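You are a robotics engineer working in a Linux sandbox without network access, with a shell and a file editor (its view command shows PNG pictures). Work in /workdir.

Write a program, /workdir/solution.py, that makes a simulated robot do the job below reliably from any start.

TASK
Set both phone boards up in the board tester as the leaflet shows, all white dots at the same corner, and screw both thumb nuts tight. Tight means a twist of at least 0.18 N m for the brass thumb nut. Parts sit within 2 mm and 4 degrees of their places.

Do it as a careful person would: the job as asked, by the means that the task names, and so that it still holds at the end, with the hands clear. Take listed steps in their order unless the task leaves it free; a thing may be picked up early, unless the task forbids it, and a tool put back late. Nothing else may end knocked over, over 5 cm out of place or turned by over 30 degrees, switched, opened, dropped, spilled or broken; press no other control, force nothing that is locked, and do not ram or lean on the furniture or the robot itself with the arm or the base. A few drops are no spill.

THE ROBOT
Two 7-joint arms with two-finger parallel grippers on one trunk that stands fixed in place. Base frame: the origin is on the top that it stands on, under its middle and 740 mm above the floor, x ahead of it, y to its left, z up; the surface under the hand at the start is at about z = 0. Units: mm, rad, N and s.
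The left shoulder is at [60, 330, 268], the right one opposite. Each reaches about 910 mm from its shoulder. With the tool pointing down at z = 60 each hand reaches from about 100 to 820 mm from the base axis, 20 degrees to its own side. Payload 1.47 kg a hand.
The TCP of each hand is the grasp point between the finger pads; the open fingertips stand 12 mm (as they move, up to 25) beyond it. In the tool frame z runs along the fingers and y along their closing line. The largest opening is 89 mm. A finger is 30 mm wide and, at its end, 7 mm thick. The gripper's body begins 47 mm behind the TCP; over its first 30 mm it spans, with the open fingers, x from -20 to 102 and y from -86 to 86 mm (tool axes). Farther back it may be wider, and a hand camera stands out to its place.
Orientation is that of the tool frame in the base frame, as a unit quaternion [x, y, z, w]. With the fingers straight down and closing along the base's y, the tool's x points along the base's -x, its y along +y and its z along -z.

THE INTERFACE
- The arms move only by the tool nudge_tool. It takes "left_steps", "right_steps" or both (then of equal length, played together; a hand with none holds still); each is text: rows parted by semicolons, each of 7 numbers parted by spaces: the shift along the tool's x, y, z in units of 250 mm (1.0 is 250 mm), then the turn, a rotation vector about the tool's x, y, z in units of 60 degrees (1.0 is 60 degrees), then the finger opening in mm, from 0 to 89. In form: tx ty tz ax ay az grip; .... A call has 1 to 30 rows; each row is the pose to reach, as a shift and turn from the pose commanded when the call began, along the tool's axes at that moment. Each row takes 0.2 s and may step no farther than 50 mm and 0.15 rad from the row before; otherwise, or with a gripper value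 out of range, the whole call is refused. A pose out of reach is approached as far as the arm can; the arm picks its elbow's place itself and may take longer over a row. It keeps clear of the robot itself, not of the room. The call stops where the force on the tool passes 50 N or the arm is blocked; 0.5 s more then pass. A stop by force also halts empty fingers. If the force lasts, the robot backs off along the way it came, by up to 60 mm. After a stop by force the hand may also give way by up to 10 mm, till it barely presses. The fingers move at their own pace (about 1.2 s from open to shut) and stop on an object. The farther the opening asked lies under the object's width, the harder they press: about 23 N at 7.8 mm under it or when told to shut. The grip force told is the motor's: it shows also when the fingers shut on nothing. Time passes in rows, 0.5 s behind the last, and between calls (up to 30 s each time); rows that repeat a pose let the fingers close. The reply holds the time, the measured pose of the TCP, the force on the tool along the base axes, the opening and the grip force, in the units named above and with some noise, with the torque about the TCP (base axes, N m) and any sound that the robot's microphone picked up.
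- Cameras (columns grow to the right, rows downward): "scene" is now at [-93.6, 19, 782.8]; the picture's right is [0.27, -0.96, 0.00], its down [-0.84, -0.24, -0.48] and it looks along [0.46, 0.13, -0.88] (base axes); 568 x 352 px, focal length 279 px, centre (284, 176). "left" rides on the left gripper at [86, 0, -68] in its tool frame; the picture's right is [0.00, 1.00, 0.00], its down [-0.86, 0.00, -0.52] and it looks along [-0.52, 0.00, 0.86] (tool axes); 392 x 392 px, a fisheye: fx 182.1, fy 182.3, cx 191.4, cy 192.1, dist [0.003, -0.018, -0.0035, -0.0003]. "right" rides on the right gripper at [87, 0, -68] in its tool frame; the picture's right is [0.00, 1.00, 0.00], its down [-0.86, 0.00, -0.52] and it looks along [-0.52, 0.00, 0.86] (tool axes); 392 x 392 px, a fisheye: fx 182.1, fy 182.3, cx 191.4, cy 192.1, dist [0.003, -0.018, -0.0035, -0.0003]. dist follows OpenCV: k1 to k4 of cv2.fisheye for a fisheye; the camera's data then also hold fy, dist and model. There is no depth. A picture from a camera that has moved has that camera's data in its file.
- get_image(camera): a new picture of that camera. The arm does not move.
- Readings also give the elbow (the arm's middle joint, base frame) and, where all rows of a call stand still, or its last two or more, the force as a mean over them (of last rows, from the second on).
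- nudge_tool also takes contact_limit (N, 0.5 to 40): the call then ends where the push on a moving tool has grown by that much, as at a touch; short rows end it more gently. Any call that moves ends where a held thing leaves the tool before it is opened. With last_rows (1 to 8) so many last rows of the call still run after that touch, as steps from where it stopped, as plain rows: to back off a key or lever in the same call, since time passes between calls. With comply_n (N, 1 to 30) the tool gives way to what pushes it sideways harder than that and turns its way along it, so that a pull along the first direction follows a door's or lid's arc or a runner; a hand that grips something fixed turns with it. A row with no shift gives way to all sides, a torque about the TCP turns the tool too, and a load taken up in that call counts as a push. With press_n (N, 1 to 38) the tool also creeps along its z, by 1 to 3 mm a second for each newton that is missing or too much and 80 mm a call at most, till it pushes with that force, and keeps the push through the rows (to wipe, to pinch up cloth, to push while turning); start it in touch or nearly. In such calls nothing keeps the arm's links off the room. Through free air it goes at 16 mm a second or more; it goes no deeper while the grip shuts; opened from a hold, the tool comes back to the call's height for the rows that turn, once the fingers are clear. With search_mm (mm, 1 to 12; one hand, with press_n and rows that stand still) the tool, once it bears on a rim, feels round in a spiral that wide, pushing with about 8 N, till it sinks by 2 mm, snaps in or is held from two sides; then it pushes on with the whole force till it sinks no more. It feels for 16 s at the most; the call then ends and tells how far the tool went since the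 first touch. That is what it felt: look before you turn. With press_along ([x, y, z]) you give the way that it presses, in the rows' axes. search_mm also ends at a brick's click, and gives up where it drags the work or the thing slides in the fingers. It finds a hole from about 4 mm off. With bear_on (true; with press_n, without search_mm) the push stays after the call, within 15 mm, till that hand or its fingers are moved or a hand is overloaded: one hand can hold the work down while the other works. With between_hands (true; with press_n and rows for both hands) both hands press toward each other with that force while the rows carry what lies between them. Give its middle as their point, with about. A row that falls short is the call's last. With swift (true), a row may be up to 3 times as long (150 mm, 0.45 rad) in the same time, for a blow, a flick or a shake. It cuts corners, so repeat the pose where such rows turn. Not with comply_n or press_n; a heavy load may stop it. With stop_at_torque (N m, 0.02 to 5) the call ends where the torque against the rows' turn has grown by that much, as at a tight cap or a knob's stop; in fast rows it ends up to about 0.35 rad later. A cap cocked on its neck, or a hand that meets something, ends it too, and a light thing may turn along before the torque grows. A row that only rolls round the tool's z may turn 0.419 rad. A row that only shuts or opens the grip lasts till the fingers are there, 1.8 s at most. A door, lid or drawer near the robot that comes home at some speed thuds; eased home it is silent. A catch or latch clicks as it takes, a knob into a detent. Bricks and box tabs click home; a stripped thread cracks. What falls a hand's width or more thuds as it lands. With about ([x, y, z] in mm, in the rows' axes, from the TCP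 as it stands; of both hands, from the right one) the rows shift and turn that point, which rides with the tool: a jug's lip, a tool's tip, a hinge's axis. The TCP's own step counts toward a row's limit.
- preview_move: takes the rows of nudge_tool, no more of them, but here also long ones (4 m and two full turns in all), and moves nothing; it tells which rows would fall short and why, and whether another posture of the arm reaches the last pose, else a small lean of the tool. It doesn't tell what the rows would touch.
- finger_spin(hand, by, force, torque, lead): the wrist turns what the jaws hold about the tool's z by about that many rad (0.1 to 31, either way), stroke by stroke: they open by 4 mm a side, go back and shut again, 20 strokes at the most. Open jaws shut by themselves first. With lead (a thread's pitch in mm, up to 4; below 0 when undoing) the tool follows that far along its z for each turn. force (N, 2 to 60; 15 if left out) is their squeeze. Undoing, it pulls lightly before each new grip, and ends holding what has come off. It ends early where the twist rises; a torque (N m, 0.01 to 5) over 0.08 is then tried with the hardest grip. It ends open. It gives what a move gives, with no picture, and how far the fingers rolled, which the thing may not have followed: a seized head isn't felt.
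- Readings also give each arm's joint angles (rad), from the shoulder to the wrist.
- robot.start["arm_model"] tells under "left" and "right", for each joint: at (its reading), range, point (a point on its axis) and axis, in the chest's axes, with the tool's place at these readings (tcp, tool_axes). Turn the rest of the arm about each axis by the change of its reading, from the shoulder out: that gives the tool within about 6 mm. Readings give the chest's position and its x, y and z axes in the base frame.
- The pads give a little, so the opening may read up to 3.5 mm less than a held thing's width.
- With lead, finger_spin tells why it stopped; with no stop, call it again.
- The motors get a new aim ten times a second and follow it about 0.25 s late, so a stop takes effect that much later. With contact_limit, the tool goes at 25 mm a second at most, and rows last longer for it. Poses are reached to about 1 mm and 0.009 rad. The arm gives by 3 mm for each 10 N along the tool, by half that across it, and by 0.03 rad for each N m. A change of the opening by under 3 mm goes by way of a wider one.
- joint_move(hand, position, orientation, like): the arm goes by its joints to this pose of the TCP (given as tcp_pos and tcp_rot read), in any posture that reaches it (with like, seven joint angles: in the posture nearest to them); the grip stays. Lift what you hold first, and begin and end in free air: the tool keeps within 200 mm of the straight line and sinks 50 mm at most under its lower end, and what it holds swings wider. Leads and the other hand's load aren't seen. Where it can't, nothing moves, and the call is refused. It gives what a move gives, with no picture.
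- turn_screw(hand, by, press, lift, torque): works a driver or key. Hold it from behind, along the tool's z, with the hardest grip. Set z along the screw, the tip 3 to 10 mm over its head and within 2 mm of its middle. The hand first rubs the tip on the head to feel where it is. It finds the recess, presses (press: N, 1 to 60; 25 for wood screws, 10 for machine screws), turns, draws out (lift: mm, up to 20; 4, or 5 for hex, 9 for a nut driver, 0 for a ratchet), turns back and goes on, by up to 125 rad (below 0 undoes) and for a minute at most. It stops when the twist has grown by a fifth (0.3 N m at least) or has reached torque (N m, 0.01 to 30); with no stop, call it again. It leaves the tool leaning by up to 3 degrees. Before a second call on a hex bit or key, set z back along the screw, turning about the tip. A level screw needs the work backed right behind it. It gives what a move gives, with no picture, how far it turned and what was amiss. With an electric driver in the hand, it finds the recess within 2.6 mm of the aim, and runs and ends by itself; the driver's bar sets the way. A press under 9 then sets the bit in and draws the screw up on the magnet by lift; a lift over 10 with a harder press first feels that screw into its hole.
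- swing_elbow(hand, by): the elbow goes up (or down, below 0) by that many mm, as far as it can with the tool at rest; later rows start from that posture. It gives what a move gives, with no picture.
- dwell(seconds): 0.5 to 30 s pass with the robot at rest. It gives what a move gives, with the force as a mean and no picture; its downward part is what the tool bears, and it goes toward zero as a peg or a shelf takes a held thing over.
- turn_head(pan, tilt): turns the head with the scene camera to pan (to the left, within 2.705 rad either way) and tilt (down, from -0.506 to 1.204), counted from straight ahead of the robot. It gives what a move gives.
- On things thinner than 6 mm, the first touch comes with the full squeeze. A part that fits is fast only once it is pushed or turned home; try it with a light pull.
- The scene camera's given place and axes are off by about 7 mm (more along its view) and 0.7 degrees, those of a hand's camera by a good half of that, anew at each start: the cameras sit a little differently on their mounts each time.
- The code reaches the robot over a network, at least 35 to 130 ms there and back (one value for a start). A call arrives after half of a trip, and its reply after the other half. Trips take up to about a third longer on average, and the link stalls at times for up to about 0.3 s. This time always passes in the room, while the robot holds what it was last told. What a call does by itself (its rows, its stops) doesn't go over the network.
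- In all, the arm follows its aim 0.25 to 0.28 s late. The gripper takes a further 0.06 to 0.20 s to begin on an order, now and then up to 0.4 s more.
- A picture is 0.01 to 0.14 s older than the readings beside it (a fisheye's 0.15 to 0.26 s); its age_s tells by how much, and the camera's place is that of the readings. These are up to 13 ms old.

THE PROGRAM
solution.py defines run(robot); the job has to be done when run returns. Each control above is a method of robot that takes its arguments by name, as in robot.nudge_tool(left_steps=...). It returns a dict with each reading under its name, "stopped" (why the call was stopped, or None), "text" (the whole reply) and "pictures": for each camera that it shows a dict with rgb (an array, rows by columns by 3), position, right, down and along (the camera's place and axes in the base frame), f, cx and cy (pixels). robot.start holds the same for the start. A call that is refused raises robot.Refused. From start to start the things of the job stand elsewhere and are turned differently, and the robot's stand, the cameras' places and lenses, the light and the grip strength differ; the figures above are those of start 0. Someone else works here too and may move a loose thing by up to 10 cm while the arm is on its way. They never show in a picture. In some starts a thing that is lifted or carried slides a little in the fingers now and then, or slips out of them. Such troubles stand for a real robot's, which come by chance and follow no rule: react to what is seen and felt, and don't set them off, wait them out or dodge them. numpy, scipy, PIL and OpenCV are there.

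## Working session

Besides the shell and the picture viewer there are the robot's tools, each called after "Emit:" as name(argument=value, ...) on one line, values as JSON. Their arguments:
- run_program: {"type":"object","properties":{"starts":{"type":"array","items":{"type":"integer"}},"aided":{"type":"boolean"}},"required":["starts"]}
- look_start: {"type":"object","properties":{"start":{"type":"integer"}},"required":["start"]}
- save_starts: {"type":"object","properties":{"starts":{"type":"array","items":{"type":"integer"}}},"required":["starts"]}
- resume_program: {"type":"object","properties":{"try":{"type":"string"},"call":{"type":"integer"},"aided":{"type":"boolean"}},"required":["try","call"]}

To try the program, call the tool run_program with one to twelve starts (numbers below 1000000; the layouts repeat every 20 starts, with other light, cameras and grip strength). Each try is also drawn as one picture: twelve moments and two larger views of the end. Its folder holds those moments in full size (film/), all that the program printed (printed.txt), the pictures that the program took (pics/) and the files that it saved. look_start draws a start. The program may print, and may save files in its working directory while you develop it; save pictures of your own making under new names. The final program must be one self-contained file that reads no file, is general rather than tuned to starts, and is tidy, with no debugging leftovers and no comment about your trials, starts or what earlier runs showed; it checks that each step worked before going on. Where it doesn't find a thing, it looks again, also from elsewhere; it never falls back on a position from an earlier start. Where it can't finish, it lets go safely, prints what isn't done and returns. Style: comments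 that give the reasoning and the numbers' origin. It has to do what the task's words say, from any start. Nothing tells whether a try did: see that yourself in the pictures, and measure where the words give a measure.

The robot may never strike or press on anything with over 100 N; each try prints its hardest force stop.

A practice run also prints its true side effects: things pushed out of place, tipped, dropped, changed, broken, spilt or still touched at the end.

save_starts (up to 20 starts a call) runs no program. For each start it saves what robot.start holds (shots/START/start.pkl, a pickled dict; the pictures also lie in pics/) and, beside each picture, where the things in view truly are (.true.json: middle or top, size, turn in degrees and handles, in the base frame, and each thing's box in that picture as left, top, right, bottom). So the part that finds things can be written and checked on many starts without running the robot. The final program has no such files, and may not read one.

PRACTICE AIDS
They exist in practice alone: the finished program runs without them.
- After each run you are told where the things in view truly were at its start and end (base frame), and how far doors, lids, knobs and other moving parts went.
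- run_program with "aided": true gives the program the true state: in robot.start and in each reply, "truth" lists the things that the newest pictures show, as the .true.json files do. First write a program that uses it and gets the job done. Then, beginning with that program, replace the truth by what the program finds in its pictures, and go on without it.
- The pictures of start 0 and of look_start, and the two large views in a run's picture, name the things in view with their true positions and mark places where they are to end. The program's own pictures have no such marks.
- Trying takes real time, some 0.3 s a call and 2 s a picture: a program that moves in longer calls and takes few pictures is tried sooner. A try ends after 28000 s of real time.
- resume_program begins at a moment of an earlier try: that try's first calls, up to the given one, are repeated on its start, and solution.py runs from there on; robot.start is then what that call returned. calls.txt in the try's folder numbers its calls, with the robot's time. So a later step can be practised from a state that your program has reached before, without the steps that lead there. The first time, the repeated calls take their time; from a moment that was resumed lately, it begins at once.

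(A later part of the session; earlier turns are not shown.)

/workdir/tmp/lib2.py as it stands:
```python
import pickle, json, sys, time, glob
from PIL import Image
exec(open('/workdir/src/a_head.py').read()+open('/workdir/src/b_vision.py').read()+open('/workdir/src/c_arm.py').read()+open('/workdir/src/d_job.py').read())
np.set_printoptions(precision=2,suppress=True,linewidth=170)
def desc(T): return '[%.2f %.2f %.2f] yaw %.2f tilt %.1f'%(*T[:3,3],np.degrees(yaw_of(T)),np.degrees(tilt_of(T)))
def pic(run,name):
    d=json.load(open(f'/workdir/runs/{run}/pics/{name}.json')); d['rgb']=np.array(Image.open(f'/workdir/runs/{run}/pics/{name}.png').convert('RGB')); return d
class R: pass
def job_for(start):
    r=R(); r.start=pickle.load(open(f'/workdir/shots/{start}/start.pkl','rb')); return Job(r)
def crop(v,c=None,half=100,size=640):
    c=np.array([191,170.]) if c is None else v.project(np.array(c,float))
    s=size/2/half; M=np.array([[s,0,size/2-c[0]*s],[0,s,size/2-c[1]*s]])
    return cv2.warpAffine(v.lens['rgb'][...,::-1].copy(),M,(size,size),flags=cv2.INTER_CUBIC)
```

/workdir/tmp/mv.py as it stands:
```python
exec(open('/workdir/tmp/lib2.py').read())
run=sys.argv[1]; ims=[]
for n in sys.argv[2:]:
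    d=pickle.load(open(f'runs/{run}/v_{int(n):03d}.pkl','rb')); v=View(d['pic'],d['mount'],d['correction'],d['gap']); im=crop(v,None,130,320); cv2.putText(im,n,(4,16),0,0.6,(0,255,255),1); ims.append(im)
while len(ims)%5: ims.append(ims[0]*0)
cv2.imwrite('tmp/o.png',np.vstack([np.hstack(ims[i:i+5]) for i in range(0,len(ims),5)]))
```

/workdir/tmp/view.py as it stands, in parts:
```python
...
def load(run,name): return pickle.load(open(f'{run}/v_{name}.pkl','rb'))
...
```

```bash
cd /workdir && cat > tmp/track.py <<'EOF'
import pickle,glob,sys
run=sys.argv[1]; names=sys.argv[2:]
last={}
for f in sorted(glob.glob(f'runs/{run}/v_*.pkl')):
    d=pickle.load(open(f,'rb'))
    for t in d['truth']:
        if t['name'] in names:
            k=(t['centre'],t['yaw'],t['tilt'])
            o=last.get(t['name'])
            if o is None or abs(o[0][0]-k[0][0])+abs(o[0][1]-k[0][1])>2 or abs(o[1]-k[1])>2: print(f[-7:-4],t['name'],k,t['foot_top_z']); last[t['name']]=k
EOF
python3 tmp/track.py 041_start206 "board rest" "logic board"; awk '$1>=598 && $1<=980' runs/041_start206/printed.txt | grep -v "fit_edges\|spot\|grip 89\|preview" | cut -c1-210
```

```text
001 logic board ([213.0, 85.0, 19.0], -78.0, 0) [17.0, 20.0]
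001 board rest ([254.0, 65.0, 9.0], -78.0, 0) [0.0, 17.0]
021 logic board ([208.0, 82.0, 19.0], -76.0, 0) [17.0, 20.0]
021 board rest ([249.0, 64.0, 9.0], -76.0, 0) [0.0, 17.0]
030 logic board ([212.0, 87.0, 19.0], -78.0, 0) [17.0, 20.0]
030 board rest ([252.0, 67.0, 9.0], -77.0, 0) [0.0, 17.0]
059 logic board ([259.0, 179.0, 2.0], -26.0, 0) [0.0, 3.0]
063 logic board ([261.0, 178.0, 2.0], -26.0, 0) [0.0, 3.0]
065 logic board ([228.0, 189.0, 2.0], -26.0, 0) [0.0, 3.0]
069 logic board ([193.0, 82.0, 15.0], -77.0, 20) [9.0, 21.0]
072 logic board ([188.0, 80.0, 15.0], -76.0, 20) [9.0, 21.0]
072 board rest ([248.0, 66.0, 9.0], -76.0, 0) [0.0, 17.0]
088 logic board ([189.0, 74.0, 15.0], -75.0, 19) [9.0, 21.0]
088 board rest ([249.0, 62.0, 9.0], -75.0, 0) [0.0, 17.0]
090 logic board ([205.0, 31.0, 15.0], -71.0, 18) [9.0, 20.0]
090 board rest ([267.0, 26.0, 9.0], -71.0, 0) [0.0, 17.0]
096 logic board ([208.0, 29.0, 15.0], -71.0, 18) [9.0, 20.0]
096 board rest ([269.0, 24.0, 9.0], -71.0, 0) [0.0, 17.0]
099 logic board ([218.0, -12.0, 11.0], -68.0, 0) [9.0, 12.0]
099 board rest ([281.0, -7.0, 9.0], -67.0, 0) [0.0, 17.0]
104 board rest ([282.0, -9.0, 9.0], -68.0, 0) [0.0, 17.0]
105 logic board ([200.0, -30.0, 7.0], -68.0, 24) [0.0, 13.0]
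121 logic board ([199.0, -32.0, 6.0], -67.0, 22) [0.0, 13.0]
129 board rest ([283.0, -11.0, 9.0], -67.0, 0) [0.0, 17.0]
139 logic board ([169.0, -47.0, 2.0], -68.0, 0) [0.0, 3.0]
142 logic board ([295.0, 239.0, 75.0], -13.0, 0) [74.0, 77.0]
143 logic board ([330.0, 230.0, 37.0], -13.0, 0) [35.0, 38.0]
185 board rest ([280.0, -12.0, 8.0], -67.0, 0) [0.0, 17.0]
 598.1 LET GO on purpose ('logic board', 0) [260.0 174.5 101.8] yaw -40.0 lean [0.2 0.3] tester [330.35 229.93 0.00] yaw -12.97 tilt 0.0
 599.3   grip 45.8 gap 45.7 force 0.0 F [-1.1, 0.5, -0.5] z 101.6
 599.3 SETBACK let go on purpose
 599.3 >> recover
 600.5   grip 57.7 gap 57.6 force 0.2 F [0.3, 0.2, -0.8] z 101.5
 604.1 #715 look 59 left [220.4 212.2 98.4] yaw -40.0 lean [-0.1  0.1] j7 -15 elbow z 485 
 604.1    measure logic board [259.17 180.05 -0.64] yaw -25.32 tilt 0.0 q 0.96 n 103 TRUE [259.0, 179.0] yaw -26.0 tilt 0 z [0.0, 3.0] 
 607.2 #723 look 60 left [207.1 206.2 100.2] yaw -25.2 lean [0.4 0.4] j7 1 elbow z 468 
 607.2    measure logic board [258.93 179.83 -1.68] yaw -25.22 tilt 0.0 q 0.91 n 97 TRUE [259.0, 179.0] yaw -26.0 tilt 0 z [0.0, 3.0] 
 607.2 >> second_look  logic board  
 607.2 >> take logic board   8.0
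 609.7   grip 36.0 gap 36.1 force 0.1 F [-0.8, 0.5, 0.3] z 100.1
 614.1 #731   approach in 3 calls miss [-1.11 -0.47 10.08] rot [ 0.02  0.11 -0.1 ]
 615.2 #732   feel from [-1.11 -0.47 25.73] TOUCH miss [-1.21 -0.07 25.73] rot [ 0.02  0.11 -0.1 ] z 44.4 F [-1.0, 0.2, 1.5] gap 36.2
 615.2 SETBACK the fingers met something on the way to the logic board
 615.2 >> recover
 616.3   grip 48.2 gap 47.8 force 0.1 F [0.4, -0.2, -0.3] z 44.4
 621.6 #743 look 61 left [208.9 204.2 100.3] yaw -25.1 lean [0.1 0.3] j7 0 elbow z 475 
 621.6    measure logic board [258.95 179.95 -1.75] yaw -25.63 tilt 0.0 q 0.93 n 100 TRUE [259.0, 179.0] yaw -26.0 tilt 0 z [0.0, 3.0] 
 626.8 #749 look 62 left [292.0 246.1 100.7] yaw -115.4 lean [0.1 0.1] j7 -91 elbow z 537 
 626.8    measure logic board [259.61 179.68 -0.21] yaw -25.49 tilt 0.0 q 0.98 n 105 TRUE [259.0, 179.0] yaw -26.0 tilt 0 z [0.0, 3.0] 
 626.8 >> second_look  logic board  
 626.8 >> take logic board   8.0
 628.6   grip 72.0 gap 72.1 force 0.1 F [0.2, -0.3, -0.4] z 100.6
 635.8 #757   approach in 5 calls miss [-0.05 -1.28 -0.39] rot [-0. -0. -0.]
 638.5 #758   feel from [-0.05 -1.28 17.17] TOUCH miss [ 0.65 -0.58  5.97] rot [-0.   -0.    0.06] z 18.1 F [0.1, -0.5, 0.7] gap 72.1
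 640.0   settle in 2 calls miss [-0.05 -0.08  0.14]
 641.2   grip 54.0 gap 54.7 force 2.4 F [-1.3, 1.1, 6.7] z 22.7
 641.2 SETBACK the fingers did not close on the logic board
 641.2 >> recover
 642.8   grip 66.7 gap 66.9 force 0.1 F [0.6, -0.1, -0.4] z 23.1
 650.4 #772 look 63 left [210.3 204.7 100.2] yaw -25.7 lean [-0.2  0.2] j7 1 elbow z 477 
 650.4    measure logic board [260.89 178.73 -1.22] yaw -24.98 tilt 0.0 q 0.98 n 105 TRUE [261.0, 178.0] yaw -26.0 tilt 0 z [0.0, 3.0] 
 655.7 #778 look 64 left [293.2 246.9 98.9] yaw -114.9 lean [-0.1  0.2] j7 -89 elbow z 539 
 655.7    measure logic board [261.12 178.84 -1.06] yaw -25.40 tilt 0.0 q 0.94 n 101 TRUE [261.0, 178.0] yaw -26.0 tilt 0 z [0.0, 3.0] 
 655.7 >> second_look  logic board  
 655.7 >> take logic board   8.0
 655.7 >> slide_clear logic board 
 658.5   grip 4.0 gap 3.1 force 0.0 F [-0.7, 0.2, -0.8] z 99.2
 666.1 #789   approach in 4 calls miss [-0.81  0.23  0.09] rot [ 0.2  -0.16 -0.26]
 668.3 #790   feel from [-0.81  0.23 12.69] TOUCH miss [-0.01 -0.47  5.09] rot [-0.11  0.03 -0.01] z 27.8 F [0.5, 0.2, 1.2] gap 2.6
 673.8 #792   drag {'stride': 3.0, 'force': 4} went [-49.   23.1  -0.6] F [0.5, -1.1, 4.9] None
 673.8 SETBACK the logic board had to be slid clear
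 673.8 >> recover
 675.6   grip 12.1 gap 11.6 force 0.1 F [1.2, -0.6, 1.8] z 28.2
 677.9 SETBACK the left hand does not come up
 677.9 >> recover
 678.8   grip 23.6 gap 23.6 force 0.2 F [-0.4, 1.2, 4.0] z 28.0
 684.2 #807 look 65 left [212.5 204.7 99.5] yaw -25.4 lean [-0.   0.1] j7 1 elbow z 479 
 684.2    measure logic board [228.16 190.38 -0.26] yaw -25.79 tilt 0.0 q 0.98 n 85 TRUE [228.0, 189.0] yaw -26.0 tilt 0 z [0.0, 3.0] 
 687.8 #815 look 66 left [178.0 215.8 100.2] yaw -25.8 lean [ 0.1 -0.2] j7 50 elbow z 359 
 687.8    measure logic board [227.57 190.13 -0.48] yaw -25.53 tilt 0.0 q 0.99 n 106 TRUE [228.0, 189.0] yaw -26.0 tilt 0 z [0.0, 3.0] 
 689.1 #816 ELBOW [24.8, 606.8, 359.1] [177.5, 213.9, 99.9] [1.309, -1.374, -0.754, 3.157, -0.752, 1.367, 0.869] None
 689.1 >> second_look  logic board  
 689.1 >> take logic board   8.0
 690.9   grip 36.0 gap 35.9 force 0.0 F [-0.2, 0.3, -0.2] z 99.8
 695.9 #824   approach in 3 calls miss [0.84 0.92 9.98] rot [ 0.2  -0.16  0.06]
 696.9 #825   feel from [ 0.84  0.92 25.63] TOUCH miss [ 1.54  0.82 25.63] rot [ 0.2  -0.16  0.06] z 44.3 F [-0.8, -0.1, -0.5] gap 36.4
 696.9 SETBACK the fingers met something on the way to the logic board
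 696.9 >> recover
 697.8   grip 48.4 gap 48.3 force 0.0 F [0.5, 0.4, 0.7] z 44.2
 702.8 #836 look 67 left [178.5 215.7 99.2] yaw -25.5 lean [-0.2  0.2] j7 50 elbow z 356 
 702.8    measure logic board [227.48 190.24 -1.12] yaw -25.44 tilt 0.0 q 0.85 n 91 TRUE [228.0, 189.0] yaw -26.0 tilt 0 z [0.0, 3.0] 
 704.3 #837 ELBOW [23.3, 611.3, 355.5] [177.9, 213.8, 99.5] [1.309, -1.393, -0.77, 3.163, -0.77, 1.374, 0.88] None
 704.3 >> second_look  logic board  
 704.3 >> take logic board   8.0
 706.3   grip 36.0 gap 36.2 force 0.1 F [0.7, 0.2, 0.3] z 99.4
 713.0 #845   approach in 5 calls miss [ 0.19  0.96 -0.92] rot [-0.11  0.03 -0.14]
 715.2 #846   feel from [ 0.19  0.96 14.73] TOUCH miss [-0.91 -1.34  6.03] rot [ 0.41  0.26 -0.14] z 24.7 F [-0.9, 1.1, 0.2] gap 36.7
 716.7   settle in 2 calls miss [ 0.49 -0.04  0.16]
 718.5   grip 18.0 gap 23.7 force 16.4 F [1.0, 0.4, 3.5] z 25.7
 719.4 #851 look 68 left [212.0 200.2 25.7] yaw -25.5 lean [-0.1 -0. ] j7 59 elbow z 456 
 719.4    best_fit logic board [228.07 190.89 -0.60] yaw -25.64 tilt 0.2 q 0.89
 719.4    note held says [228.44 192.28 0.04] yaw -25.46 tilt 0.1 bias [0.27 1.41 0.64] TRUE [228.0, 190.0] yaw -26.0 tilt 0 z [0.0, 3.0]
 721.0 SETBACK the logic board has to be set down and taken anew
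 721.0 >> recover
 721.0 >> put_back
 722.6 #853 ELBOW [-76.2, 468.8, 491.0] [209.9, 199.0, 99.5] [0.773, -0.894, -0.08, 3.115, -0.077, 0.922, 0.326] None
 728.6 #859   approach in 3 calls miss [-0.23  0.47  0.7 ] rot [-0.1   0.14 -0.03]
 731.4 #860   feel from [-0.23  0.47 16.7 ] TOUCH miss [-0.63 -0.73  4.2 ] rot [-0.1   0.14 -0.03] z 42.9 F [0.3, -0.6, 0.3] gap 23.7
 732.5   grip 36.0 gap 35.9 force 0.0 F [-0.2, -0.4, 0.4] z 42.8
 738.0 #871 look 69 left [203.2 142.2 100.8] yaw -77.5 lean [-0.1 -0.1] j7 -19 elbow z 529 
 738.0    measure logic board [192.75 82.89 11.51] yaw -77.52 tilt 23.3 q 1.00 n 89 TRUE [193.0, 82.0] yaw -77.0 tilt 20 z [9.0, 21.0] 
 741.4 #879 look 70 left [173.3 137.7 98.9] yaw -78.1 lean [23.6 -1.2] j7 10 elbow z 518 
 741.4    measure logic board [193.58 82.78 13.53] yaw -77.75 tilt 20.1 q 0.98 n 105 TRUE [193.0, 82.0] yaw -77.0 tilt 20 z [9.0, 21.0] 
 741.4 >> second_look  logic board  
 743.9 #886 look 71 left [188.0 84.0 101.1] yaw -77.4 lean [20.   1.4] j7 10 elbow z 548 
 743.9    measure logic board [193.58 82.83 12.95] yaw -77.34 tilt 19.8 q 0.99 n 187 TRUE [193.0, 82.0] yaw -77.0 tilt 20 z [9.0, 21.0] 
 743.9 >> take logic board   8.0
 745.9   grip 36.0 gap 35.6 force 0.0 F [0.6, -0.5, -0.5] z 100.9
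 751.1 #892   approach in 5 calls miss [-0.9  -0.34 -0.42] rot [ 0.1  -0.03 -0.22]
 752.9 #893   feel from [-0.9  -0.34 15.22] TOUCH miss [ 0.4  -1.34  9.32] rot [ 0.01  0.04 -0.23] z 39.8 F [1.3, -0.1, 2.3] gap 35.6
 752.9 SETBACK the fingers met something on the way to the logic board
 752.9 >> recover
 754.3   grip 47.6 gap 47.8 force 0.0 F [-0.1, -0.9, 1.1] z 40.5
 759.4 #904 look 72 left [175.5 138.9 99.8] yaw -77.5 lean [20.   1.4] j7 5 elbow z 506 
 759.4    measure logic board [188.95 81.66 12.76] yaw -75.85 tilt 18.4 q 0.98 n 105 TRUE [188.0, 80.0] yaw -76.0 tilt 20 z [9.0, 21.0] 
 764.6 #910 look 73 left [117.9 65.6 100.7] yaw 13.8 lean [ 0.3 18.4] j7 95 elbow z 533 
 764.6    measure logic board [188.68 81.65 12.08] yaw -75.35 tilt 0.0 q 0.97 n 104 TRUE [188.0, 80.0] yaw -76.0 tilt 20 z [9.0, 21.0] 
 769.8 #918 look 74 left [174.7 136.9 99.9] yaw -75.0 lean [0.  0.1] j7 -13 elbow z 523 
 769.8    measure logic board [189.04 81.47 13.15] yaw -75.86 tilt 19.5 q 0.99 n 99 TRUE [188.0, 80.0] yaw -76.0 tilt 20 z [9.0, 21.0] 
 775.0 #924 look 75 left [116.4 64.2 100.6] yaw 14.1 lean [ 0.  19.9] j7 97 elbow z 531 
 775.0    measure logic board [188.94 81.52 11.84] yaw -75.58 tilt 0.0 q 0.98 n 105 TRUE [188.0, 80.0] yaw -76.0 tilt 20 z [9.0, 21.0] 
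 780.1 #932 look 76 left [176.3 137.1 100.7] yaw -75.5 lean [-0.4  0. ] j7 -14 elbow z 521 
 780.1    measure logic board [188.99 81.65 12.69] yaw -75.78 tilt 18.4 q 0.97 n 97 TRUE [188.0, 80.0] yaw -76.0 tilt 20 z [9.0, 21.0] 
 785.5 #938 look 77 left [114.8 65.5 97.4] yaw 14.1 lean [ 0.3 18.7] j7 96 elbow z 534 
 785.5    measure logic board [188.87 81.48 11.51] yaw -75.35 tilt 0.0 q 0.93 n 100 TRUE [188.0, 80.0] yaw -76.0 tilt 20 z [9.0, 21.0] 
 790.8 #946 look 78 left [175.3 137.1 101.1] yaw -75.4 lean [0.1 0.2] j7 -12 elbow z 522 
 790.8    measure logic board [188.77 81.60 12.64] yaw -75.89 tilt 18.3 q 0.96 n 96 TRUE [188.0, 80.0] yaw -76.0 tilt 20 z [9.0, 21.0] 
 790.8 >> survey -0.8
 800.6 #951 look 79 left [266.8 -94.3 263.0] yaw -119.1 lean [ 0.  19.9] j7 -69 elbow z 566 
 803.9 #956 look 80 left [442.7 -33.2 259.7] yaw -98.9 lean [-0.1 20.1] j7 -74 elbow z 558 
 808.2 #961 look 81 left [416.9 320.3 256.6] yaw -59.2 lean [ 0.2 20.1] j7 -51 elbow z 518 
 811.7 #966 look 82 left [227.2 173.8 261.1] yaw -101.0 lean [-0.  20.1] j7 -58 elbow z 434 
 826.8 #967 ELBOW [-111.0, 491.6, 450.8] [225.9, 173.1, 261.1] [0.714, -1.087, -0.208, 2.775, 0.141, 1.306, -1.187] None
 829.9 #975 look 83 left [186.6 136.7 98.0] yaw -82.8 lean [-0.1  0. ] j7 -36 elbow z 524 
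 829.9    measure logic board [188.99 81.42 12.71] yaw -75.71 tilt 19.4 q 1.00 n 100 TRUE [188.0, 80.0] yaw -76.0 tilt 20 z [9.0, 21.0] 
 835.5 #981 look 84 left [117.8 65.8 102.1] yaw 14.5 lean [ 0.4 19.8] j7 82 elbow z 489 
 835.5    measure logic board [189.09 81.42 11.39] yaw -75.36 tilt 0.0 q 0.93 n 100 TRUE [188.0, 80.0] yaw -76.0 tilt 20 z [9.0, 21.0] 
 840.9 #989 look 85 left [176.4 136.8 99.0] yaw -75.5 lean [-0.1  0.2] j7 -24 elbow z 521 
 840.9    measure logic board [189.12 81.42 13.29] yaw -75.80 tilt 18.5 q 0.99 n 99 TRUE [188.0, 80.0] yaw -76.0 tilt 20 z [9.0, 21.0] 
 846.3 #995 look 86 left [116.8 64.2 99.5] yaw 14.2 lean [-0.1 18.6] j7 82 elbow z 496 
 846.3    measure logic board [189.11 81.61 12.69] yaw -75.11 tilt 18.0 q 0.97 n 104 TRUE [188.0, 80.0] yaw -76.0 tilt 20 z [9.0, 21.0] 
 846.3 >> second_look  logic board  
 848.9 #1000 look 87 left [183.2 81.5 96.8] yaw 14.5 lean [ 2.4 18.2] j7 73 elbow z 514 
 848.9    measure logic board [189.17 81.48 12.65] yaw -75.36 tilt 19.0 q 0.98 n 192 TRUE [188.0, 80.0] yaw -76.0 tilt 20 z [9.0, 21.0] 
 848.9 >> take logic board   8.0
 850.6   grip 72.0 gap 71.8 force 0.1 F [0.3, -1.1, 0.8] z 96.8
 856.2 #1006   approach in 5 calls miss [ 1.38  0.7  -1.24] rot [-0.01  0.15 -0.11]
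 858.5 #1007   feel from [ 1.38  0.7  16.32] TOUCH miss [ 0.08 -1.    7.72] rot [-0.24  0.23 -0.14] z 31.7 F [-0.3, -0.1, 2.2] gap 71.8
 859.2   settle in 1 calls miss [ 0.18 -0.4   0.44]
 860.6   grip 54.0 gap 56.0 force 6.6 F [-1.3, 1.3, 7.7] z 36.3
 860.6 SETBACK the fingers did not close on the logic board
 860.6 >> recover
 862.8   grip 68.0 gap 68.3 force 0.2 F [-0.7, -1.1, 0.4] z 37.8
 871.0 #1021 look 88 left [169.4 134.8 100.5] yaw -75.7 lean [17.9 -2.8] j7 -4 elbow z 512 
 871.0    measure logic board [190.21 75.75 12.15] yaw -74.65 tilt 19.5 q 0.98 n 105 TRUE [189.0, 74.0] yaw -75.0 tilt 19 z [9.0, 21.0] 
 871.0 >> second_look  logic board  
 873.7 #1028 look 89 left [183.9 75.7 100.9] yaw -74.5 lean [19.6  0.5] j7 3 elbow z 546 
 873.7    measure logic board [190.08 75.61 12.80] yaw -74.73 tilt 20.4 q 0.95 n 179 TRUE [189.0, 74.0] yaw -75.0 tilt 19 z [9.0, 21.0] 
 873.7 >> take logic board   8.0
 873.7 >> slide_clear logic board 
 876.3   grip 4.0 gap 3.3 force 0.0 F [0.8, -0.5, 0.4] z 100.4
 880.6 #1036   approach in 3 calls miss [-0.65 -0.5   0.41] rot [ 0.02 -0.16 -0.32]
 882.9 #1037   feel from [-0.65 -0.5  17.24] TOUCH miss [0.65 0.5  8.44] rot [ 0.18 -0.14  0.25] z 44.3 F [-0.1, -1.1, 1.4] gap 3.3
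 888.2 #1039   drag {'stride': 3.0, 'force': 4} went [ 12.3 -49.   -0.6] F [0.2, 0.1, 4.3] None
 888.2 SETBACK the logic board had to be slid clear
 888.2 >> recover
 889.4   grip 15.2 gap 14.6 force 0.0 F [-0.9, 0.3, 3.3] z 44.0
 895.3 #1050 look 90 left [169.9 125.6 98.8] yaw -74.7 lean [19.6  0.2] j7 -1 elbow z 511 
 895.3    measure logic board [206.69 32.61 12.15] yaw -71.04 tilt 15.3 q 1.00 n 107 TRUE [205.0, 31.0] yaw -71.0 tilt 18 z [9.0, 20.0] 
 898.4 #1058 look 91 left [184.1 87.3 99.4] yaw -70.8 lean [15.6  0.2] j7 1 elbow z 543 
 898.4    measure logic board [206.12 32.75 11.70] yaw -70.83 tilt 16.5 q 0.93 n 100 TRUE [205.0, 31.0] yaw -71.0 tilt 18 z [9.0, 20.0] 
 898.4 >> second_look  logic board  
 901.3 #1065 look 92 left [205.0 33.1 101.3] yaw -70.9 lean [16.3 -0.3] j7 7 elbow z 560 
 901.3    measure logic board [206.07 32.67 12.29] yaw -70.78 tilt 18.4 q 0.96 n 181 TRUE [205.0, 31.0] yaw -71.0 tilt 18 z [9.0, 20.0] 
 901.3 >> take logic board   8.0
 903.3   grip 36.0 gap 36.1 force 0.1 F [-0.2, -0.2, 0.3] z 101.1
 908.9 #1071   approach in 5 calls miss [-0.1   0.08 -0.01] rot [-0.13  0.1   0.1 ]
 910.7 #1072   feel from [-0.1   0.08 15.63] TOUCH miss [ 1.4  -1.02  9.43] rot [-0.21 -0.01  0.17] z 39.4 F [0.8, 0.6, 1.8] gap 36.1
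 910.7 SETBACK the fingers met something on the way to the logic board
 910.7 >> recover
 911.7   grip 48.1 gap 47.9 force 0.1 F [-0.3, 0.1, 0.4] z 39.3
 917.0 #1083 look 93 left [183.5 84.2 102.0] yaw -70.9 lean [16.6 -0.3] j7 2 elbow z 542 
 917.0    measure logic board [206.92 31.87 11.08] yaw -70.35 tilt 17.7 q 0.98 n 105 TRUE [206.0, 30.0] yaw -71.0 tilt 18 z [9.0, 20.0] 
 922.4 #1089 look 94 left [270.8 53.0 98.7] yaw -160.6 lean [ -1.9 -17.5] j7 -81 elbow z 568 
 922.4    measure logic board [206.89 31.44 12.87] yaw -71.05 tilt 20.2 q 0.96 n 103 TRUE [206.0, 30.0] yaw -71.0 tilt 18 z [9.0, 20.0] 
 922.4 >> second_look  logic board  
 925.1 #1094 look 95 left [202.3 28.1 98.8] yaw -161.1 lean [  0.6 -20.4] j7 -68 elbow z 566 
 925.1    measure logic board [206.96 31.54 12.39] yaw -70.90 tilt 21.6 q 0.97 n 207 TRUE [206.0, 30.0] yaw -71.0 tilt 18 z [9.0, 20.0] 
 925.1 >> take logic board   8.0
 926.7   grip 72.0 gap 71.6 force 0.2 F [0.0, -0.9, -0.1] z 98.6
 932.1 #1100   approach in 5 calls miss [0.55 0.47 0.45] rot [-0.07 -0.4   0.17]
 934.7 #1101   feel from [ 0.55  0.47 18.  ] TOUCH miss [ 0.35 -0.93  7.9 ] rot [0.16 0.23 0.23] z 31.4 F [-0.5, 0.5, 1.4] gap 71.6
 936.2   settle in 2 calls miss [-0.05  0.07  0.24]
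 937.4   grip 54.0 gap 54.2 force 2.9 F [-1.3, 1.4, 6.0] z 35.6
 937.4 SETBACK the fingers did not close on the logic board
 937.4 >> recover
 939.4   grip 66.2 gap 66.5 force 0.0 F [0.5, -0.2, -0.1] z 36.1
 946.9 #1115 look 96 left [186.8 84.3 100.3] yaw -71.4 lean [20.3  0.5] j7 6 elbow z 537 
 946.9    measure logic board [209.32 30.75 11.67] yaw -70.37 tilt 20.1 q 0.98 n 105 TRUE [208.0, 29.0] yaw -71.0 tilt 18 z [9.0, 20.0] 
 952.3 #1121 look 97 left [270.4 51.8 100.5] yaw -160.2 lean [ -1.3 -20.4] j7 -76 elbow z 564 
 952.3    measure logic board [209.32 30.39 12.70] yaw -70.98 tilt 19.3 q 0.99 n 106 TRUE [208.0, 29.0] yaw -71.0 tilt 18 z [9.0, 20.0] 
 952.3 >> second_look  logic board  
 954.8 #1126 look 98 left [211.2 28.5 100.8] yaw -161.0 lean [  0.8 -19. ] j7 -71 elbow z 564 
 954.8    measure logic board [209.32 30.60 12.31] yaw -71.01 tilt 22.4 q 0.95 n 203 TRUE [208.0, 29.0] yaw -71.0 tilt 18 z [9.0, 20.0] 
 954.8 >> take logic board   8.0
 954.8 >> slide_clear logic board 
 957.3   grip 4.0 gap 4.8 force 0.0 F [-0.1, 0.7, -0.3] z 100.4
 964.4 #1134   approach in 3 calls miss [ 0.37  0.76 -0.97] rot [ 0.03 -0.16  0.13]
 966.5 #1135   feel from [ 0.37  0.76 16.28] TOUCH miss [-0.43 -0.54  8.58] rot [ 0.03 -0.16 -0.19] z 44.0 F [-0.3, 0.1, 0.4] gap 4.8
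 973.2 #1137   drag {'stride': 3.0, 'force': 4} went [ 23.6 -66.2  -8.2] F [-0.2, 1.2, 4.4] None
 973.2 SETBACK the logic board had to be slid clear
 973.2 >> recover
 974.8   grip 16.8 gap 16.6 force 0.0 F [1.3, -0.5, 0.6] z 36.4
```

```bash
cd /workdir && python3 tmp/mv.py 041_start206 56 57 60 66 68 69 70 72 73 99 && awk '$1>=570 && $1<=599' runs/041_start206/printed.txt | grep -v "spot\|preview" | cut -c1-200; grep -h -A1 "grip 54.0" runs/0[2-4]*/printed.txt | grep "grip 54" | cut -c1-100
```

```text
 577.3 #683 look 57 left [195.3 144.7 99.7] yaw -75.0 lean [ 0. -0.] j7 -34 elbow z 520 
 577.3    measure logic board [212.26 87.60 16.63] yaw -77.47 tilt 0.0 q 0.99 n 106 TRUE [212.0, 86.0] yaw -78.0 tilt 0 z [17.0, 20.0] 
 577.3    fit_edges logic board [212.28 87.54 17.00] yaw -77.47 tilt 0.0 q 0.99 n 106 TRUE [212.0, 86.0] yaw -78.0 tilt 0 z [17.0, 20.0] 
 577.3 >> second_look  logic board  
 577.3    fit_edges logic board [212.28 87.54 17.00] yaw -77.47 tilt 0.0 q 0.99 n 106 TRUE [212.0, 86.0] yaw -78.0 tilt 0 z [17.0, 20.0] 
 577.3 >> take logic board   8.0
 579.6   grip 36.0 gap 35.7 force 0.2 F [0.0, -0.6, 0.3] z 99.6
 586.4 #694   approach in 6 calls miss [-1.08 -0.74  1.08] rot [-0.09  0.07 -0.03]
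 589.3 #695   feel from [-1.08 -0.74 16.73] free miss [ 0.82  0.06 -1.17] rot [-0.18  0.14 -0.03] z 34.5 F [0.2, 0.0, 0.4] gap 35.7
 591.6   settle in 3 calls miss [-0.58 -0.34 -0.22]
 593.5   grip 18.0 gap 25.8 force 27.6 F [-0.2, -0.1, 1.4] z 36.2
 594.2 #701 look 58 left [212.7 88.4 36.1] yaw -77.5 lean [-0.1  0.1] j7 -29 elbow z 565 
 594.2    best_fit logic board [210.53 92.27 16.81] yaw -77.38 tilt 10.2 q 0.85
 594.2    note held says [212.61 88.62 16.90] yaw -77.52 tilt 0.1 bias [0. 0. 0.] TRUE [212.0, 86.0] yaw -78.0 tilt 0 z [17.0, 20.0]
 598.1 LET GO on purpose ('logic board', 0) [260.0 174.5 101.8] yaw -40.0 lean [0.2 0.3] tester [330.35 229.93 0.00] yaw -12.97 tilt 0.0
 160.0   grip 54.0 gap 54.1 force 0.0 F [-0.1, 0.2, 0.1] z 100.5
 190.6   grip 54.0 gap 53.7 force 0.0 F [0.0, 0.2, -0.1] z 50.0
 157.2   grip 54.0 gap 53.9 force 0.1 F [0.4, -0.3, 0.1] z 99.7
 187.0   grip 54.0 gap 53.4 force 0.2 F [-0.1, -0.1, -0.8] z 49.8
 153.1   grip 54.0 gap 54.0 force 0.0 F [0.2, 1.3, 0.4] z 98.2
 181.4   grip 54.0 gap 54.2 force 0.0 F [0.1, -0.2, 0.0] z 49.7
 131.4   grip 54.0 gap 54.0 force 0.2 F [0.6, -0.2, 0.5] z 100.6
 160.3   grip 54.0 gap 54.1 force 0.1 F [0.1, 0.4, 0.1] z 49.7
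 182.7   grip 54.0 gap 53.8 force 0.1 F [0.4, -0.5, 0.2] z 100.8
 212.8   grip 54.0 gap 53.4 force 0.1 F [-0.5, 0.1, 0.7] z 54.4
 193.4   grip 54.0 gap 53.7 force 0.0 F [-0.1, 0.9, 0.1] z 100.3
 227.2   grip 54.0 gap 53.3 force 0.1 F [0.2, -0.3, -0.2] z 56.2
 154.2   grip 54.0 gap 54.2 force 0.0 F [0.3, -0.3, -0.4] z 99.6
 192.7   grip 54.0 gap 53.7 force 0.1 F [-0.8, -0.5, 0.2] z 49.9
 165.6   grip 54.0 gap 54.0 force 0.0 F [0.3, -0.2, -0.5] z 100.5
 197.8   grip 54.0 gap 53.4 force 0.1 F [0.8, -0.5, 0.3] z 54.5
 170.5   grip 54.0 gap 53.8 force 0.0 F [-0.7, -0.2, -0.4] z 100.0
 200.4   grip 54.0 gap 54.2 force 0.0 F [0.2, -0.2, -0.3] z 49.8
 176.1   grip 54.0 gap 54.0 force 0.1 F [-0.8, 0.1, -0.1] z 99.9
 206.1   grip 54.0 gap 53.7 force 0.1 F [-0.4, 0.4, 0.4] z 53.1
 154.4   grip 54.0 gap 54.0 force 0.0 F [-1.0, -0.1, -0.3] z 100.0
 280.6   grip 54.0 gap 54.2 force 0.1 F [-0.5, 0.3, -0.4] z 98.1
 310.9   grip 54.0 gap 54.1 force 0.0 F [-0.5, 0.3, 0.7] z 53.1
 129.6   grip 54.0 gap 54.2 force 0.0 F [-0.2, 0.0, 0.6] z 100.0
 161.7   grip 54.0 gap 54.0 force 0.0 F [-0.5, 0.3, -0.2] z 49.4
 180.5   grip 54.0 gap 53.5 force 0.0 F [-0.2, -0.7, -0.5] z 99.6
 209.3   grip 54.0 gap 53.4 force 0.1 F [-0.5, -1.3, -0.3] z 49.6
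 175.9   grip 54.0 gap 54.5 force 0.1 F [-0.4, 0.1, 0.1] z 100.0
 207.0   grip 54.0 gap 53.8 force 0.1 F [-1.3, 0.8, 0.4] z 49.7
 279.1   grip 54.0 gap 53.8 force 0.0 F [0.6, 0.9, -0.1] z 100.8
 316.6   grip 54.0 gap 54.1 force 0.0 F [0.1, -0.4, 0.1] z 49.9
 204.5   grip 54.0 gap 53.9 force 0.1 F [-0.9, 0.1, 0.5] z 99.9
 241.5   grip 54.0 gap 53.6 force 0.1 F [0.9, -0.3, 0.4] z 50.0
 150.3   grip 54.0 gap 53.9 force 0.1 F [0.8, -0.6, 0.3] z 99.5
 180.7   grip 54.0 gap 54.0 force 0.0 F [0.1, -0.2, 1.0] z 50.0
 141.9   grip 54.0 gap 53.8 force 0.1 F [0.0, 0.1, -0.4] z 100.7
 177.8   grip 54.0 gap 53.6 force 0.0 F [0.9, -0.2, 0.3] z 49.8
 153.7   grip 54.0 gap 53.4 force 0.0 F [0.2, -0.5, 0.9] z 99.2
 182.4   grip 54.0 gap 53.7 force 0.1 F [0.7, 0.6, -0.7] z 49.6
 152.5   grip 54.0 gap 53.5 force 0.0 F [-0.2, 0.1, -0.5] z 101.1
 182.7   grip 54.0 gap 53.5 force 0.0 F [0.5, -0.6, -0.5] z 50.0
 177.2   grip 54.0 gap 54.2 force 0.0 F [-0.5, -0.7, 0.1] z 99.8
 213.1   grip 54.0 gap 53.6 force 0.1 F [-0.2, 0.6, 0.3] z 49.8
 179.2   grip 54.0 gap 54.2 force 0.1 F [0.1, 0.0, -0.5] z 100.9
 215.8   grip 54.0 gap 54.0 force 0.0 F [-0.3, -0.2, 0.8] z 49.7
 146.4   grip 54.0 gap 53.8 force 0.0 F [-0.6, -0.6, 0.2] z 99.3
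 178.6   grip 54.0 gap 53.8 force 0.0 F [0.6, 0.2, -0.5] z 49.6
 174.4   grip 54.0 gap 54.1 force 0.0 F [-0.2, 0.6, -0.9] z 100.6
 209.8   grip 54.0 gap 53.7 force 0.2 F [-0.8, 0.5, 0.4] z 49.8
 180.1   grip 54.0 gap 54.1 force 0.1 F [0.5, 0.8, -0.3] z 99.1
 219.2   grip 54.0 gap 54.0 force 0.0 F [-0.6, 0.2, 0.4] z 50.1
 175.9   grip 54.0 gap 53.9 force 0.1 F [0.3, -0.1, 0.4] z 99.8
 207.2   grip 54.0 gap 53.7 force 0.0 F [0.1, 0.0, -0.3] z 49.6
 160.2   grip 54.0 gap 54.1 force 0.1 F [0.6, -0.6, -0.4] z 102.0
 192.0   grip 54.0 gap 53.5 force 0.0 F [-0.5, 1.0, 0.1] z 49.8
 205.4   grip 54.0 gap 54.1 force 0.1 F [-0.3, 0.1, 0.3] z 100.5
 240.7   grip 54.0 gap 53.5 force 0.1 F [0.5, -0.6, 0.5] z 50.0
 189.8   grip 54.0 gap 53.6 force 0.0 F [-0.3, -0.3, -0.7] z 100.1
 219.2   grip 54.0 gap 53.9 force 0.0 F [-0.1, 0.0, -0.2] z 49.7
 154.7   grip 54.0 gap 53.9 force 0.0 F [0.3, -0.3, -0.2] z 98.5
 184.9   grip 54.0 gap 53.8 force 0.1 F [0.4, -0.1, -0.5] z 49.8
 177.2   grip 54.0 gap 54.0 force 0.0 F [0.1, -0.3, -0.1] z 99.9
 207.3   grip 54.0 gap 54.1 force 0.0 F [0.1, 0.4, -0.7] z 50.1
 204.9   grip 54.0 gap 53.5 force 0.1 F [-0.3, 0.3, 0.2] z 100.3
 242.5   grip 54.0 gap 53.9 force 0.1 F [-0.2, -0.3, 0.1] z 51.9
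 137.1   grip 54.0 gap 53.9 force 0.0 F [-0.2, -0.6, -0.4] z 100.2
 168.8   grip 54.0 gap 53.7 force 0.1 F [-0.6, 0.1, -0.9] z 49.8
 174.9   grip 54.0 gap 53.9 force 0.1 F [0.8, -0.4, 0.7] z 98.6
 209.5   grip 54.0 gap 53.7 force 0.1 F [0.2, 0.1, 0.1] z 49.7
 167.3   grip 54.0 gap 54.0 force 0.1 F [0.5, -0.5, 0.0] z 100.0
 201.5   grip 54.0 gap 53.5 force 0.0 F [-0.6, 0.1, 0.2] z 49.8
 192.9   grip 54.0 gap 54.1 force 0.1 F [-0.6, -0.4, -0.5] z 100.0
 225.2   grip 54.0 gap 53.6 force 0.0 F [-0.4, 0.8, 0.5] z 49.6
 144.9   grip 54.0 gap 54.0 force 0.0 F [-0.4, -0.2, -0.9] z 97.2
 176.4   grip 54.0 gap 54.3 force 0.2 F [-0.1, -0.7, 0.6] z 57.4
 204.6   grip 54.0 gap 53.7 force 0.1 F [-0.5, -1.2, 0.2] z 100.4
 237.9   grip 54.0 gap 53.6 force 0.0 F [0.3, 0.2, 0.2] z 49.9
 168.7   grip 54.0 gap 54.0 force 0.0 F [-0.2, 0.7, 0.3] z 101.9
 199.2   grip 54.0 gap 53.6 force 0.1 F [0.3, 0.0, -1.0] z 49.7
 138.7   grip 54.0 gap 53.5 force 0.1 F [0.5, -0.6, 0.1] z 100.7
 170.1   grip 54.0 gap 53.5 force 0.0 F [0.3, 0.0, 0.7] z 49.7
 155.9   grip 54.0 gap 53.7 force 0.0 F [0.3, 0.3, 0.3] z 100.3
 186.8   grip 54.0 gap 53.6 force 0.1 F [-0.1, 0.2, 0.1] z 49.7
 158.4   grip 54.0 gap 54.0 force 0.0 F [0.3, 0.1, -0.6] z 101.6
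 195.6   grip 54.0 gap 54.0 force 0.0 F [0.1, -0.1, 0.8] z 53.1
 162.7   grip 54.0 gap 53.9 force 0.0 F [0.1, 0.7, 0.5] z 99.8
 195.6   grip 54.0 gap 54.3 force 0.1 F [0.1, -1.0, -0.5] z 52.5
 173.1   grip 54.0 gap 53.4 force 0.1 F [0.6, 0.8, 0.6] z 100.4
 223.6   grip 54.0 gap 54.3 force 0.2 F [-0.6, -0.4, 0.5] z 101.7
 260.0   grip 54.0 gap 54.1 force 0.1 F [1.0, -0.1, -0.5] z 49.9
 155.7   grip 54.0 gap 53.9 force 0.1 F [0.3, -0.9, 0.6] z 99.8
 189.0   grip 54.0 gap 54.2 force 0.0 F [0.2, 0.5, 1.6] z 49.8
 161.0   grip 54.0 gap 54.3 force 0.0 F [-0.1, -0.2, 0.3] z 100.1
 194.3   grip 54.0 gap 53.9 force 0.0 F [-0.4, 0.2, -0.3] z 52.7
 153.5   grip 54.0 gap 53.7 force 0.1 F [-0.4, -0.6, -0.5] z 101.3
 191.3   grip 54.0 gap 53.4 force 0.0 F [-0.5, -0.3, -0.2] z 49.7
 153.6   grip 54.0 gap 53.9 force 0.1 F [0.1, 0.8, 0.2] z 100.0
 186.9   grip 54.0 gap 54.1 force 0.1 F [-0.6, 0.0, 1.0] z 49.8
 128.8   grip 54.0 gap 54.0 force 0.1 F [-0.5, 0.1, 0.1] z 99.4
 157.5   grip 54.0 gap 53.5 force 0.0 F [0.3, -0.4, -1.0] z 49.8
 161.5   grip 54.0 gap 53.8 force 0.0 F [0.5, 0.4, 0.2] z 100.1
 193.8   grip 54.0 gap 53.6 force 0.1 F [0.3, -1.6, 1.0] z 52.2
 162.2   grip 54.0 gap 54.0 force 0.0 F [-1.0, -0.2, -0.4] z 100.3
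 192.8   grip 54.0 gap 53.5 force 0.1 F [-0.1, -0.6, 0.1] z 49.6
 153.9   grip 54.0 gap 53.7 force 0.1 F [0.0, 0.0, 0.4] z 100.1
 186.1   grip 54.0 gap 53.5 force 0.0 F [0.0, 0.1, -0.5] z 49.6
 320.3   grip 54.0 gap 53.7 force 0.1 F [-1.2, 0.3, 0.2] z 98.8
 335.6   grip 54.0 gap 53.4 force 0.0 F [-0.9, 0.1, 0.0] z 99.3
 373.3   grip 54.0 gap 54.5 force 0.2 F [0.3, 0.4, 0.2] z 99.6
 402.7   grip 54.0 gap 53.7 force 0.1 F [0.4, -0.4, 0.3] z 53.1
 263.2   grip 54.0 gap 54.4 force 0.0 F [-0.5, 0.5, -0.1] z 99.6
 323.6   grip 54.0 gap 53.9 force 0.0 F [0.3, 0.3, -0.5] z 99.1
 338.5   grip 54.0 gap 54.3 force 0.0 F [0.5, 0.4, -0.3] z 99.5
 368.4   grip 54.0 gap 53.6 force 0.0 F [0.3, 0.6, -0.2] z 52.7
 541.8   grip 54.0 gap 54.0 force 0.0 F [0.5, 0.4, 1.0] z 101.3
 598.8   grip 54.0 gap 54.1 force 0.0 F [-0.8, -0.8, -0.6] z 101.6
 627.3   grip 54.0 gap 54.1 force 0.0 F [0.5, 0.3, 0.1] z 53.2
 203.7   grip 54.0 gap 53.3 force 0.1 F [0.5, 0.1, -0.5] z 99.7
 270.6   grip 54.0 gap 53.8 force 0.1 F [0.1, -0.7, 0.7] z 99.2
 292.6   grip 54.0 gap 54.0 force 0.1 F [-0.8, -0.5, 0.2] z 320.1
 304.5   grip 54.0 gap 54.1 force 0.0 F [0.0, 0.1, -0.1] z 190.1
 327.0   grip 54.0 gap 53.8 force 0.0 F [0.1, 0.5, -0.1] z 35.6
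 345.3   grip 54.0 gap 53.8 force 0.0 F [-0.3, -0.5, -1.0] z 99.5
 377.1   grip 54.0 gap 53.8 force 0.1 F [-0.5, 0.1, 0.1] z 49.7
 231.8   grip 54.0 gap 53.9 force 0.0 F [0.3, -0.2, -0.6] z 101.2
 292.2   grip 54.0 gap 53.7 force 0.2 F [0.0, 1.1, -0.5] z 100.7
 322.2   grip 54.0 gap 54.2 force 0.1 F [0.7, 0.1, -0.7] z 53.5
 187.4   grip 54.0 gap 53.9 force 0.1 F [-0.5, 0.0, -0.6] z 100.7
 245.3   grip 54.0 gap 53.7 force 0.1 F [0.0, 0.0, -0.1] z 99.2
 261.5   grip 54.0 gap 54.0 force 0.1 F [-0.3, -0.9, -0.5] z 99.3
 300.1   grip 54.0 gap 53.8 force 0.1 F [-0.1, 0.9, 0.1] z 99.4
 325.4   grip 54.0 gap 53.5 force 0.0 F [-0.5, -0.7, 0.7] z 23.8
 335.0   grip 54.0 gap 54.0 force 0.0 F [0.8, 0.3, -0.5] z 99.7
 358.8   grip 54.0 gap 53.6 force 0.0 F [-0.5, -0.6, -0.3] z 24.1
 367.4   grip 54.0 gap 53.3 force 0.0 F [0.2, 0.8, -0.4] z 99.9
 392.2   grip 54.0 gap 53.9 force 0.0 F [-0.4, 0.4, 0.2] z 320.0
 403.9   grip 54.0 gap 54.1 force 0.0 F [-0.6, 0.1, 0.6] z 190.2
 435.4   grip 54.0 gap 53.5 force 0.0 F [0.2, 0.4, 0.0] z 36.2
 455.0   grip 54.0 gap 54.0 force 0.0 F [-0.3, 0.2, 0.3] z 99.7
 488.6   grip 54.0 gap 53.6 force 0.0 F [-0.3, 1.3, -0.4] z 49.9
 279.4   grip 54.0 gap 55.2 force 4.6 F [-0.4, 1.2, 9.8] z 22.8
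 871.6   grip 54.0 gap 54.6 force 2.0 F [-2.2, 1.2, 4.3] z 44.1
 977.9   grip 54.0 gap 53.9 force 0.4 F [-0.3, -0.4, 0.1] z 43.2
1174.7   grip 54.0 gap 53.9 force 1.3 F [-0.9, 0.8, 1.4] z 24.9
 274.4   grip 54.0 gap 52.6 force 4.0 F [-1.3, 0.6, 9.6] z 23.0
 368.1   grip 54.0 gap 54.0 force 0.0 F [0.1, -0.3, -0.4] z 100.3
 427.5   grip 54.0 gap 54.4 force 0.0 F [-0.7, 0.1, 0.1] z 100.4
 473.3   grip 54.0 gap 54.0 force 0.0 F [-0.3, -0.4, -0.1] z 101.2
 490.9   grip 54.0 gap 54.2 force 0.0 F [-0.3, -0.1, 0.1] z 100.1
 532.8   grip 54.0 gap 53.6 force 0.0 F [-0.9, 0.0, -0.1] z 99.9
 546.7   grip 54.0 gap 53.5 force 0.1 F [-0.1, -0.4, -0.1] z 100.3
 591.4   grip 54.0 gap 53.6 force 0.0 F [-0.4, 0.7, -0.3] z 99.3
 607.8   grip 54.0 gap 53.9 force 0.2 F [0.3, -0.1, -0.3] z 99.6
 653.0   grip 54.0 gap 54.1 force 0.1 F [-0.4, -0.4, 0.4] z 100.1
 687.4   grip 54.0 gap 54.1 force 0.0 F [0.4, 0.5, 0.0] z 53.0
 262.3   grip 54.0 gap 53.8 force 0.0 F [-0.2, 0.2, 0.4] z 100.1
 328.3   grip 54.0 gap 54.0 force 0.1 F [-0.8, -0.5, -0.8] z 100.6
 348.8   grip 54.0 gap 54.2 force 0.0 F [-0.1, -0.7, 0.0] z 100.9
 410.2   grip 54.0 gap 54.0 force 0.0 F [0.3, -0.1, 0.4] z 99.3
 439.4   grip 54.0 gap 54.0 force 0.0 F [-0.5, -0.6, -0.7] z 60.4
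 602.5   grip 54.0 gap 54.8 force 2.2 F [-1.0, -0.4, 6.3] z 22.9
 176.7   grip 54.0 gap 54.1 force 1.1 F [0.9, 1.2, 4.7] z 23.1
 311.8   grip 54.0 gap 62.3 force 26.9 F [0.3, 0.8, 1.2] z 34.9
 416.0   grip 54.0 gap 53.8 force 0.1 F [0.0, 0.5, 0.2] z 99.5
 467.4   grip 54.0 gap 54.1 force 0.0 F [0.4, -0.3, 0.0] z 97.7
 482.1   grip 54.0 gap 54.0 force 0.0 F [0.9, -0.7, 0.9] z 99.4
 535.3   grip 54.0 gap 54.3 force 0.0 F [0.2, -0.4, 0.5] z 99.1
 563.2   grip 54.0 gap 54.0 force 0.1 F [-0.2, -0.1, 0.1] z 54.3
 641.2   grip 54.0 gap 54.7 force 2.4 F [-1.3, 1.1, 6.7] z 22.7
 860.6   grip 54.0 gap 56.0 force 6.6 F [-1.3, 1.3, 7.7] z 36.3
 937.4   grip 54.0 gap 54.2 force 2.9 F [-1.3, 1.4, 6.0] z 35.6
1021.9   grip 54.0 gap 53.2 force 2.9 F [-0.9, 0.8, 7.8] z 32.1
```

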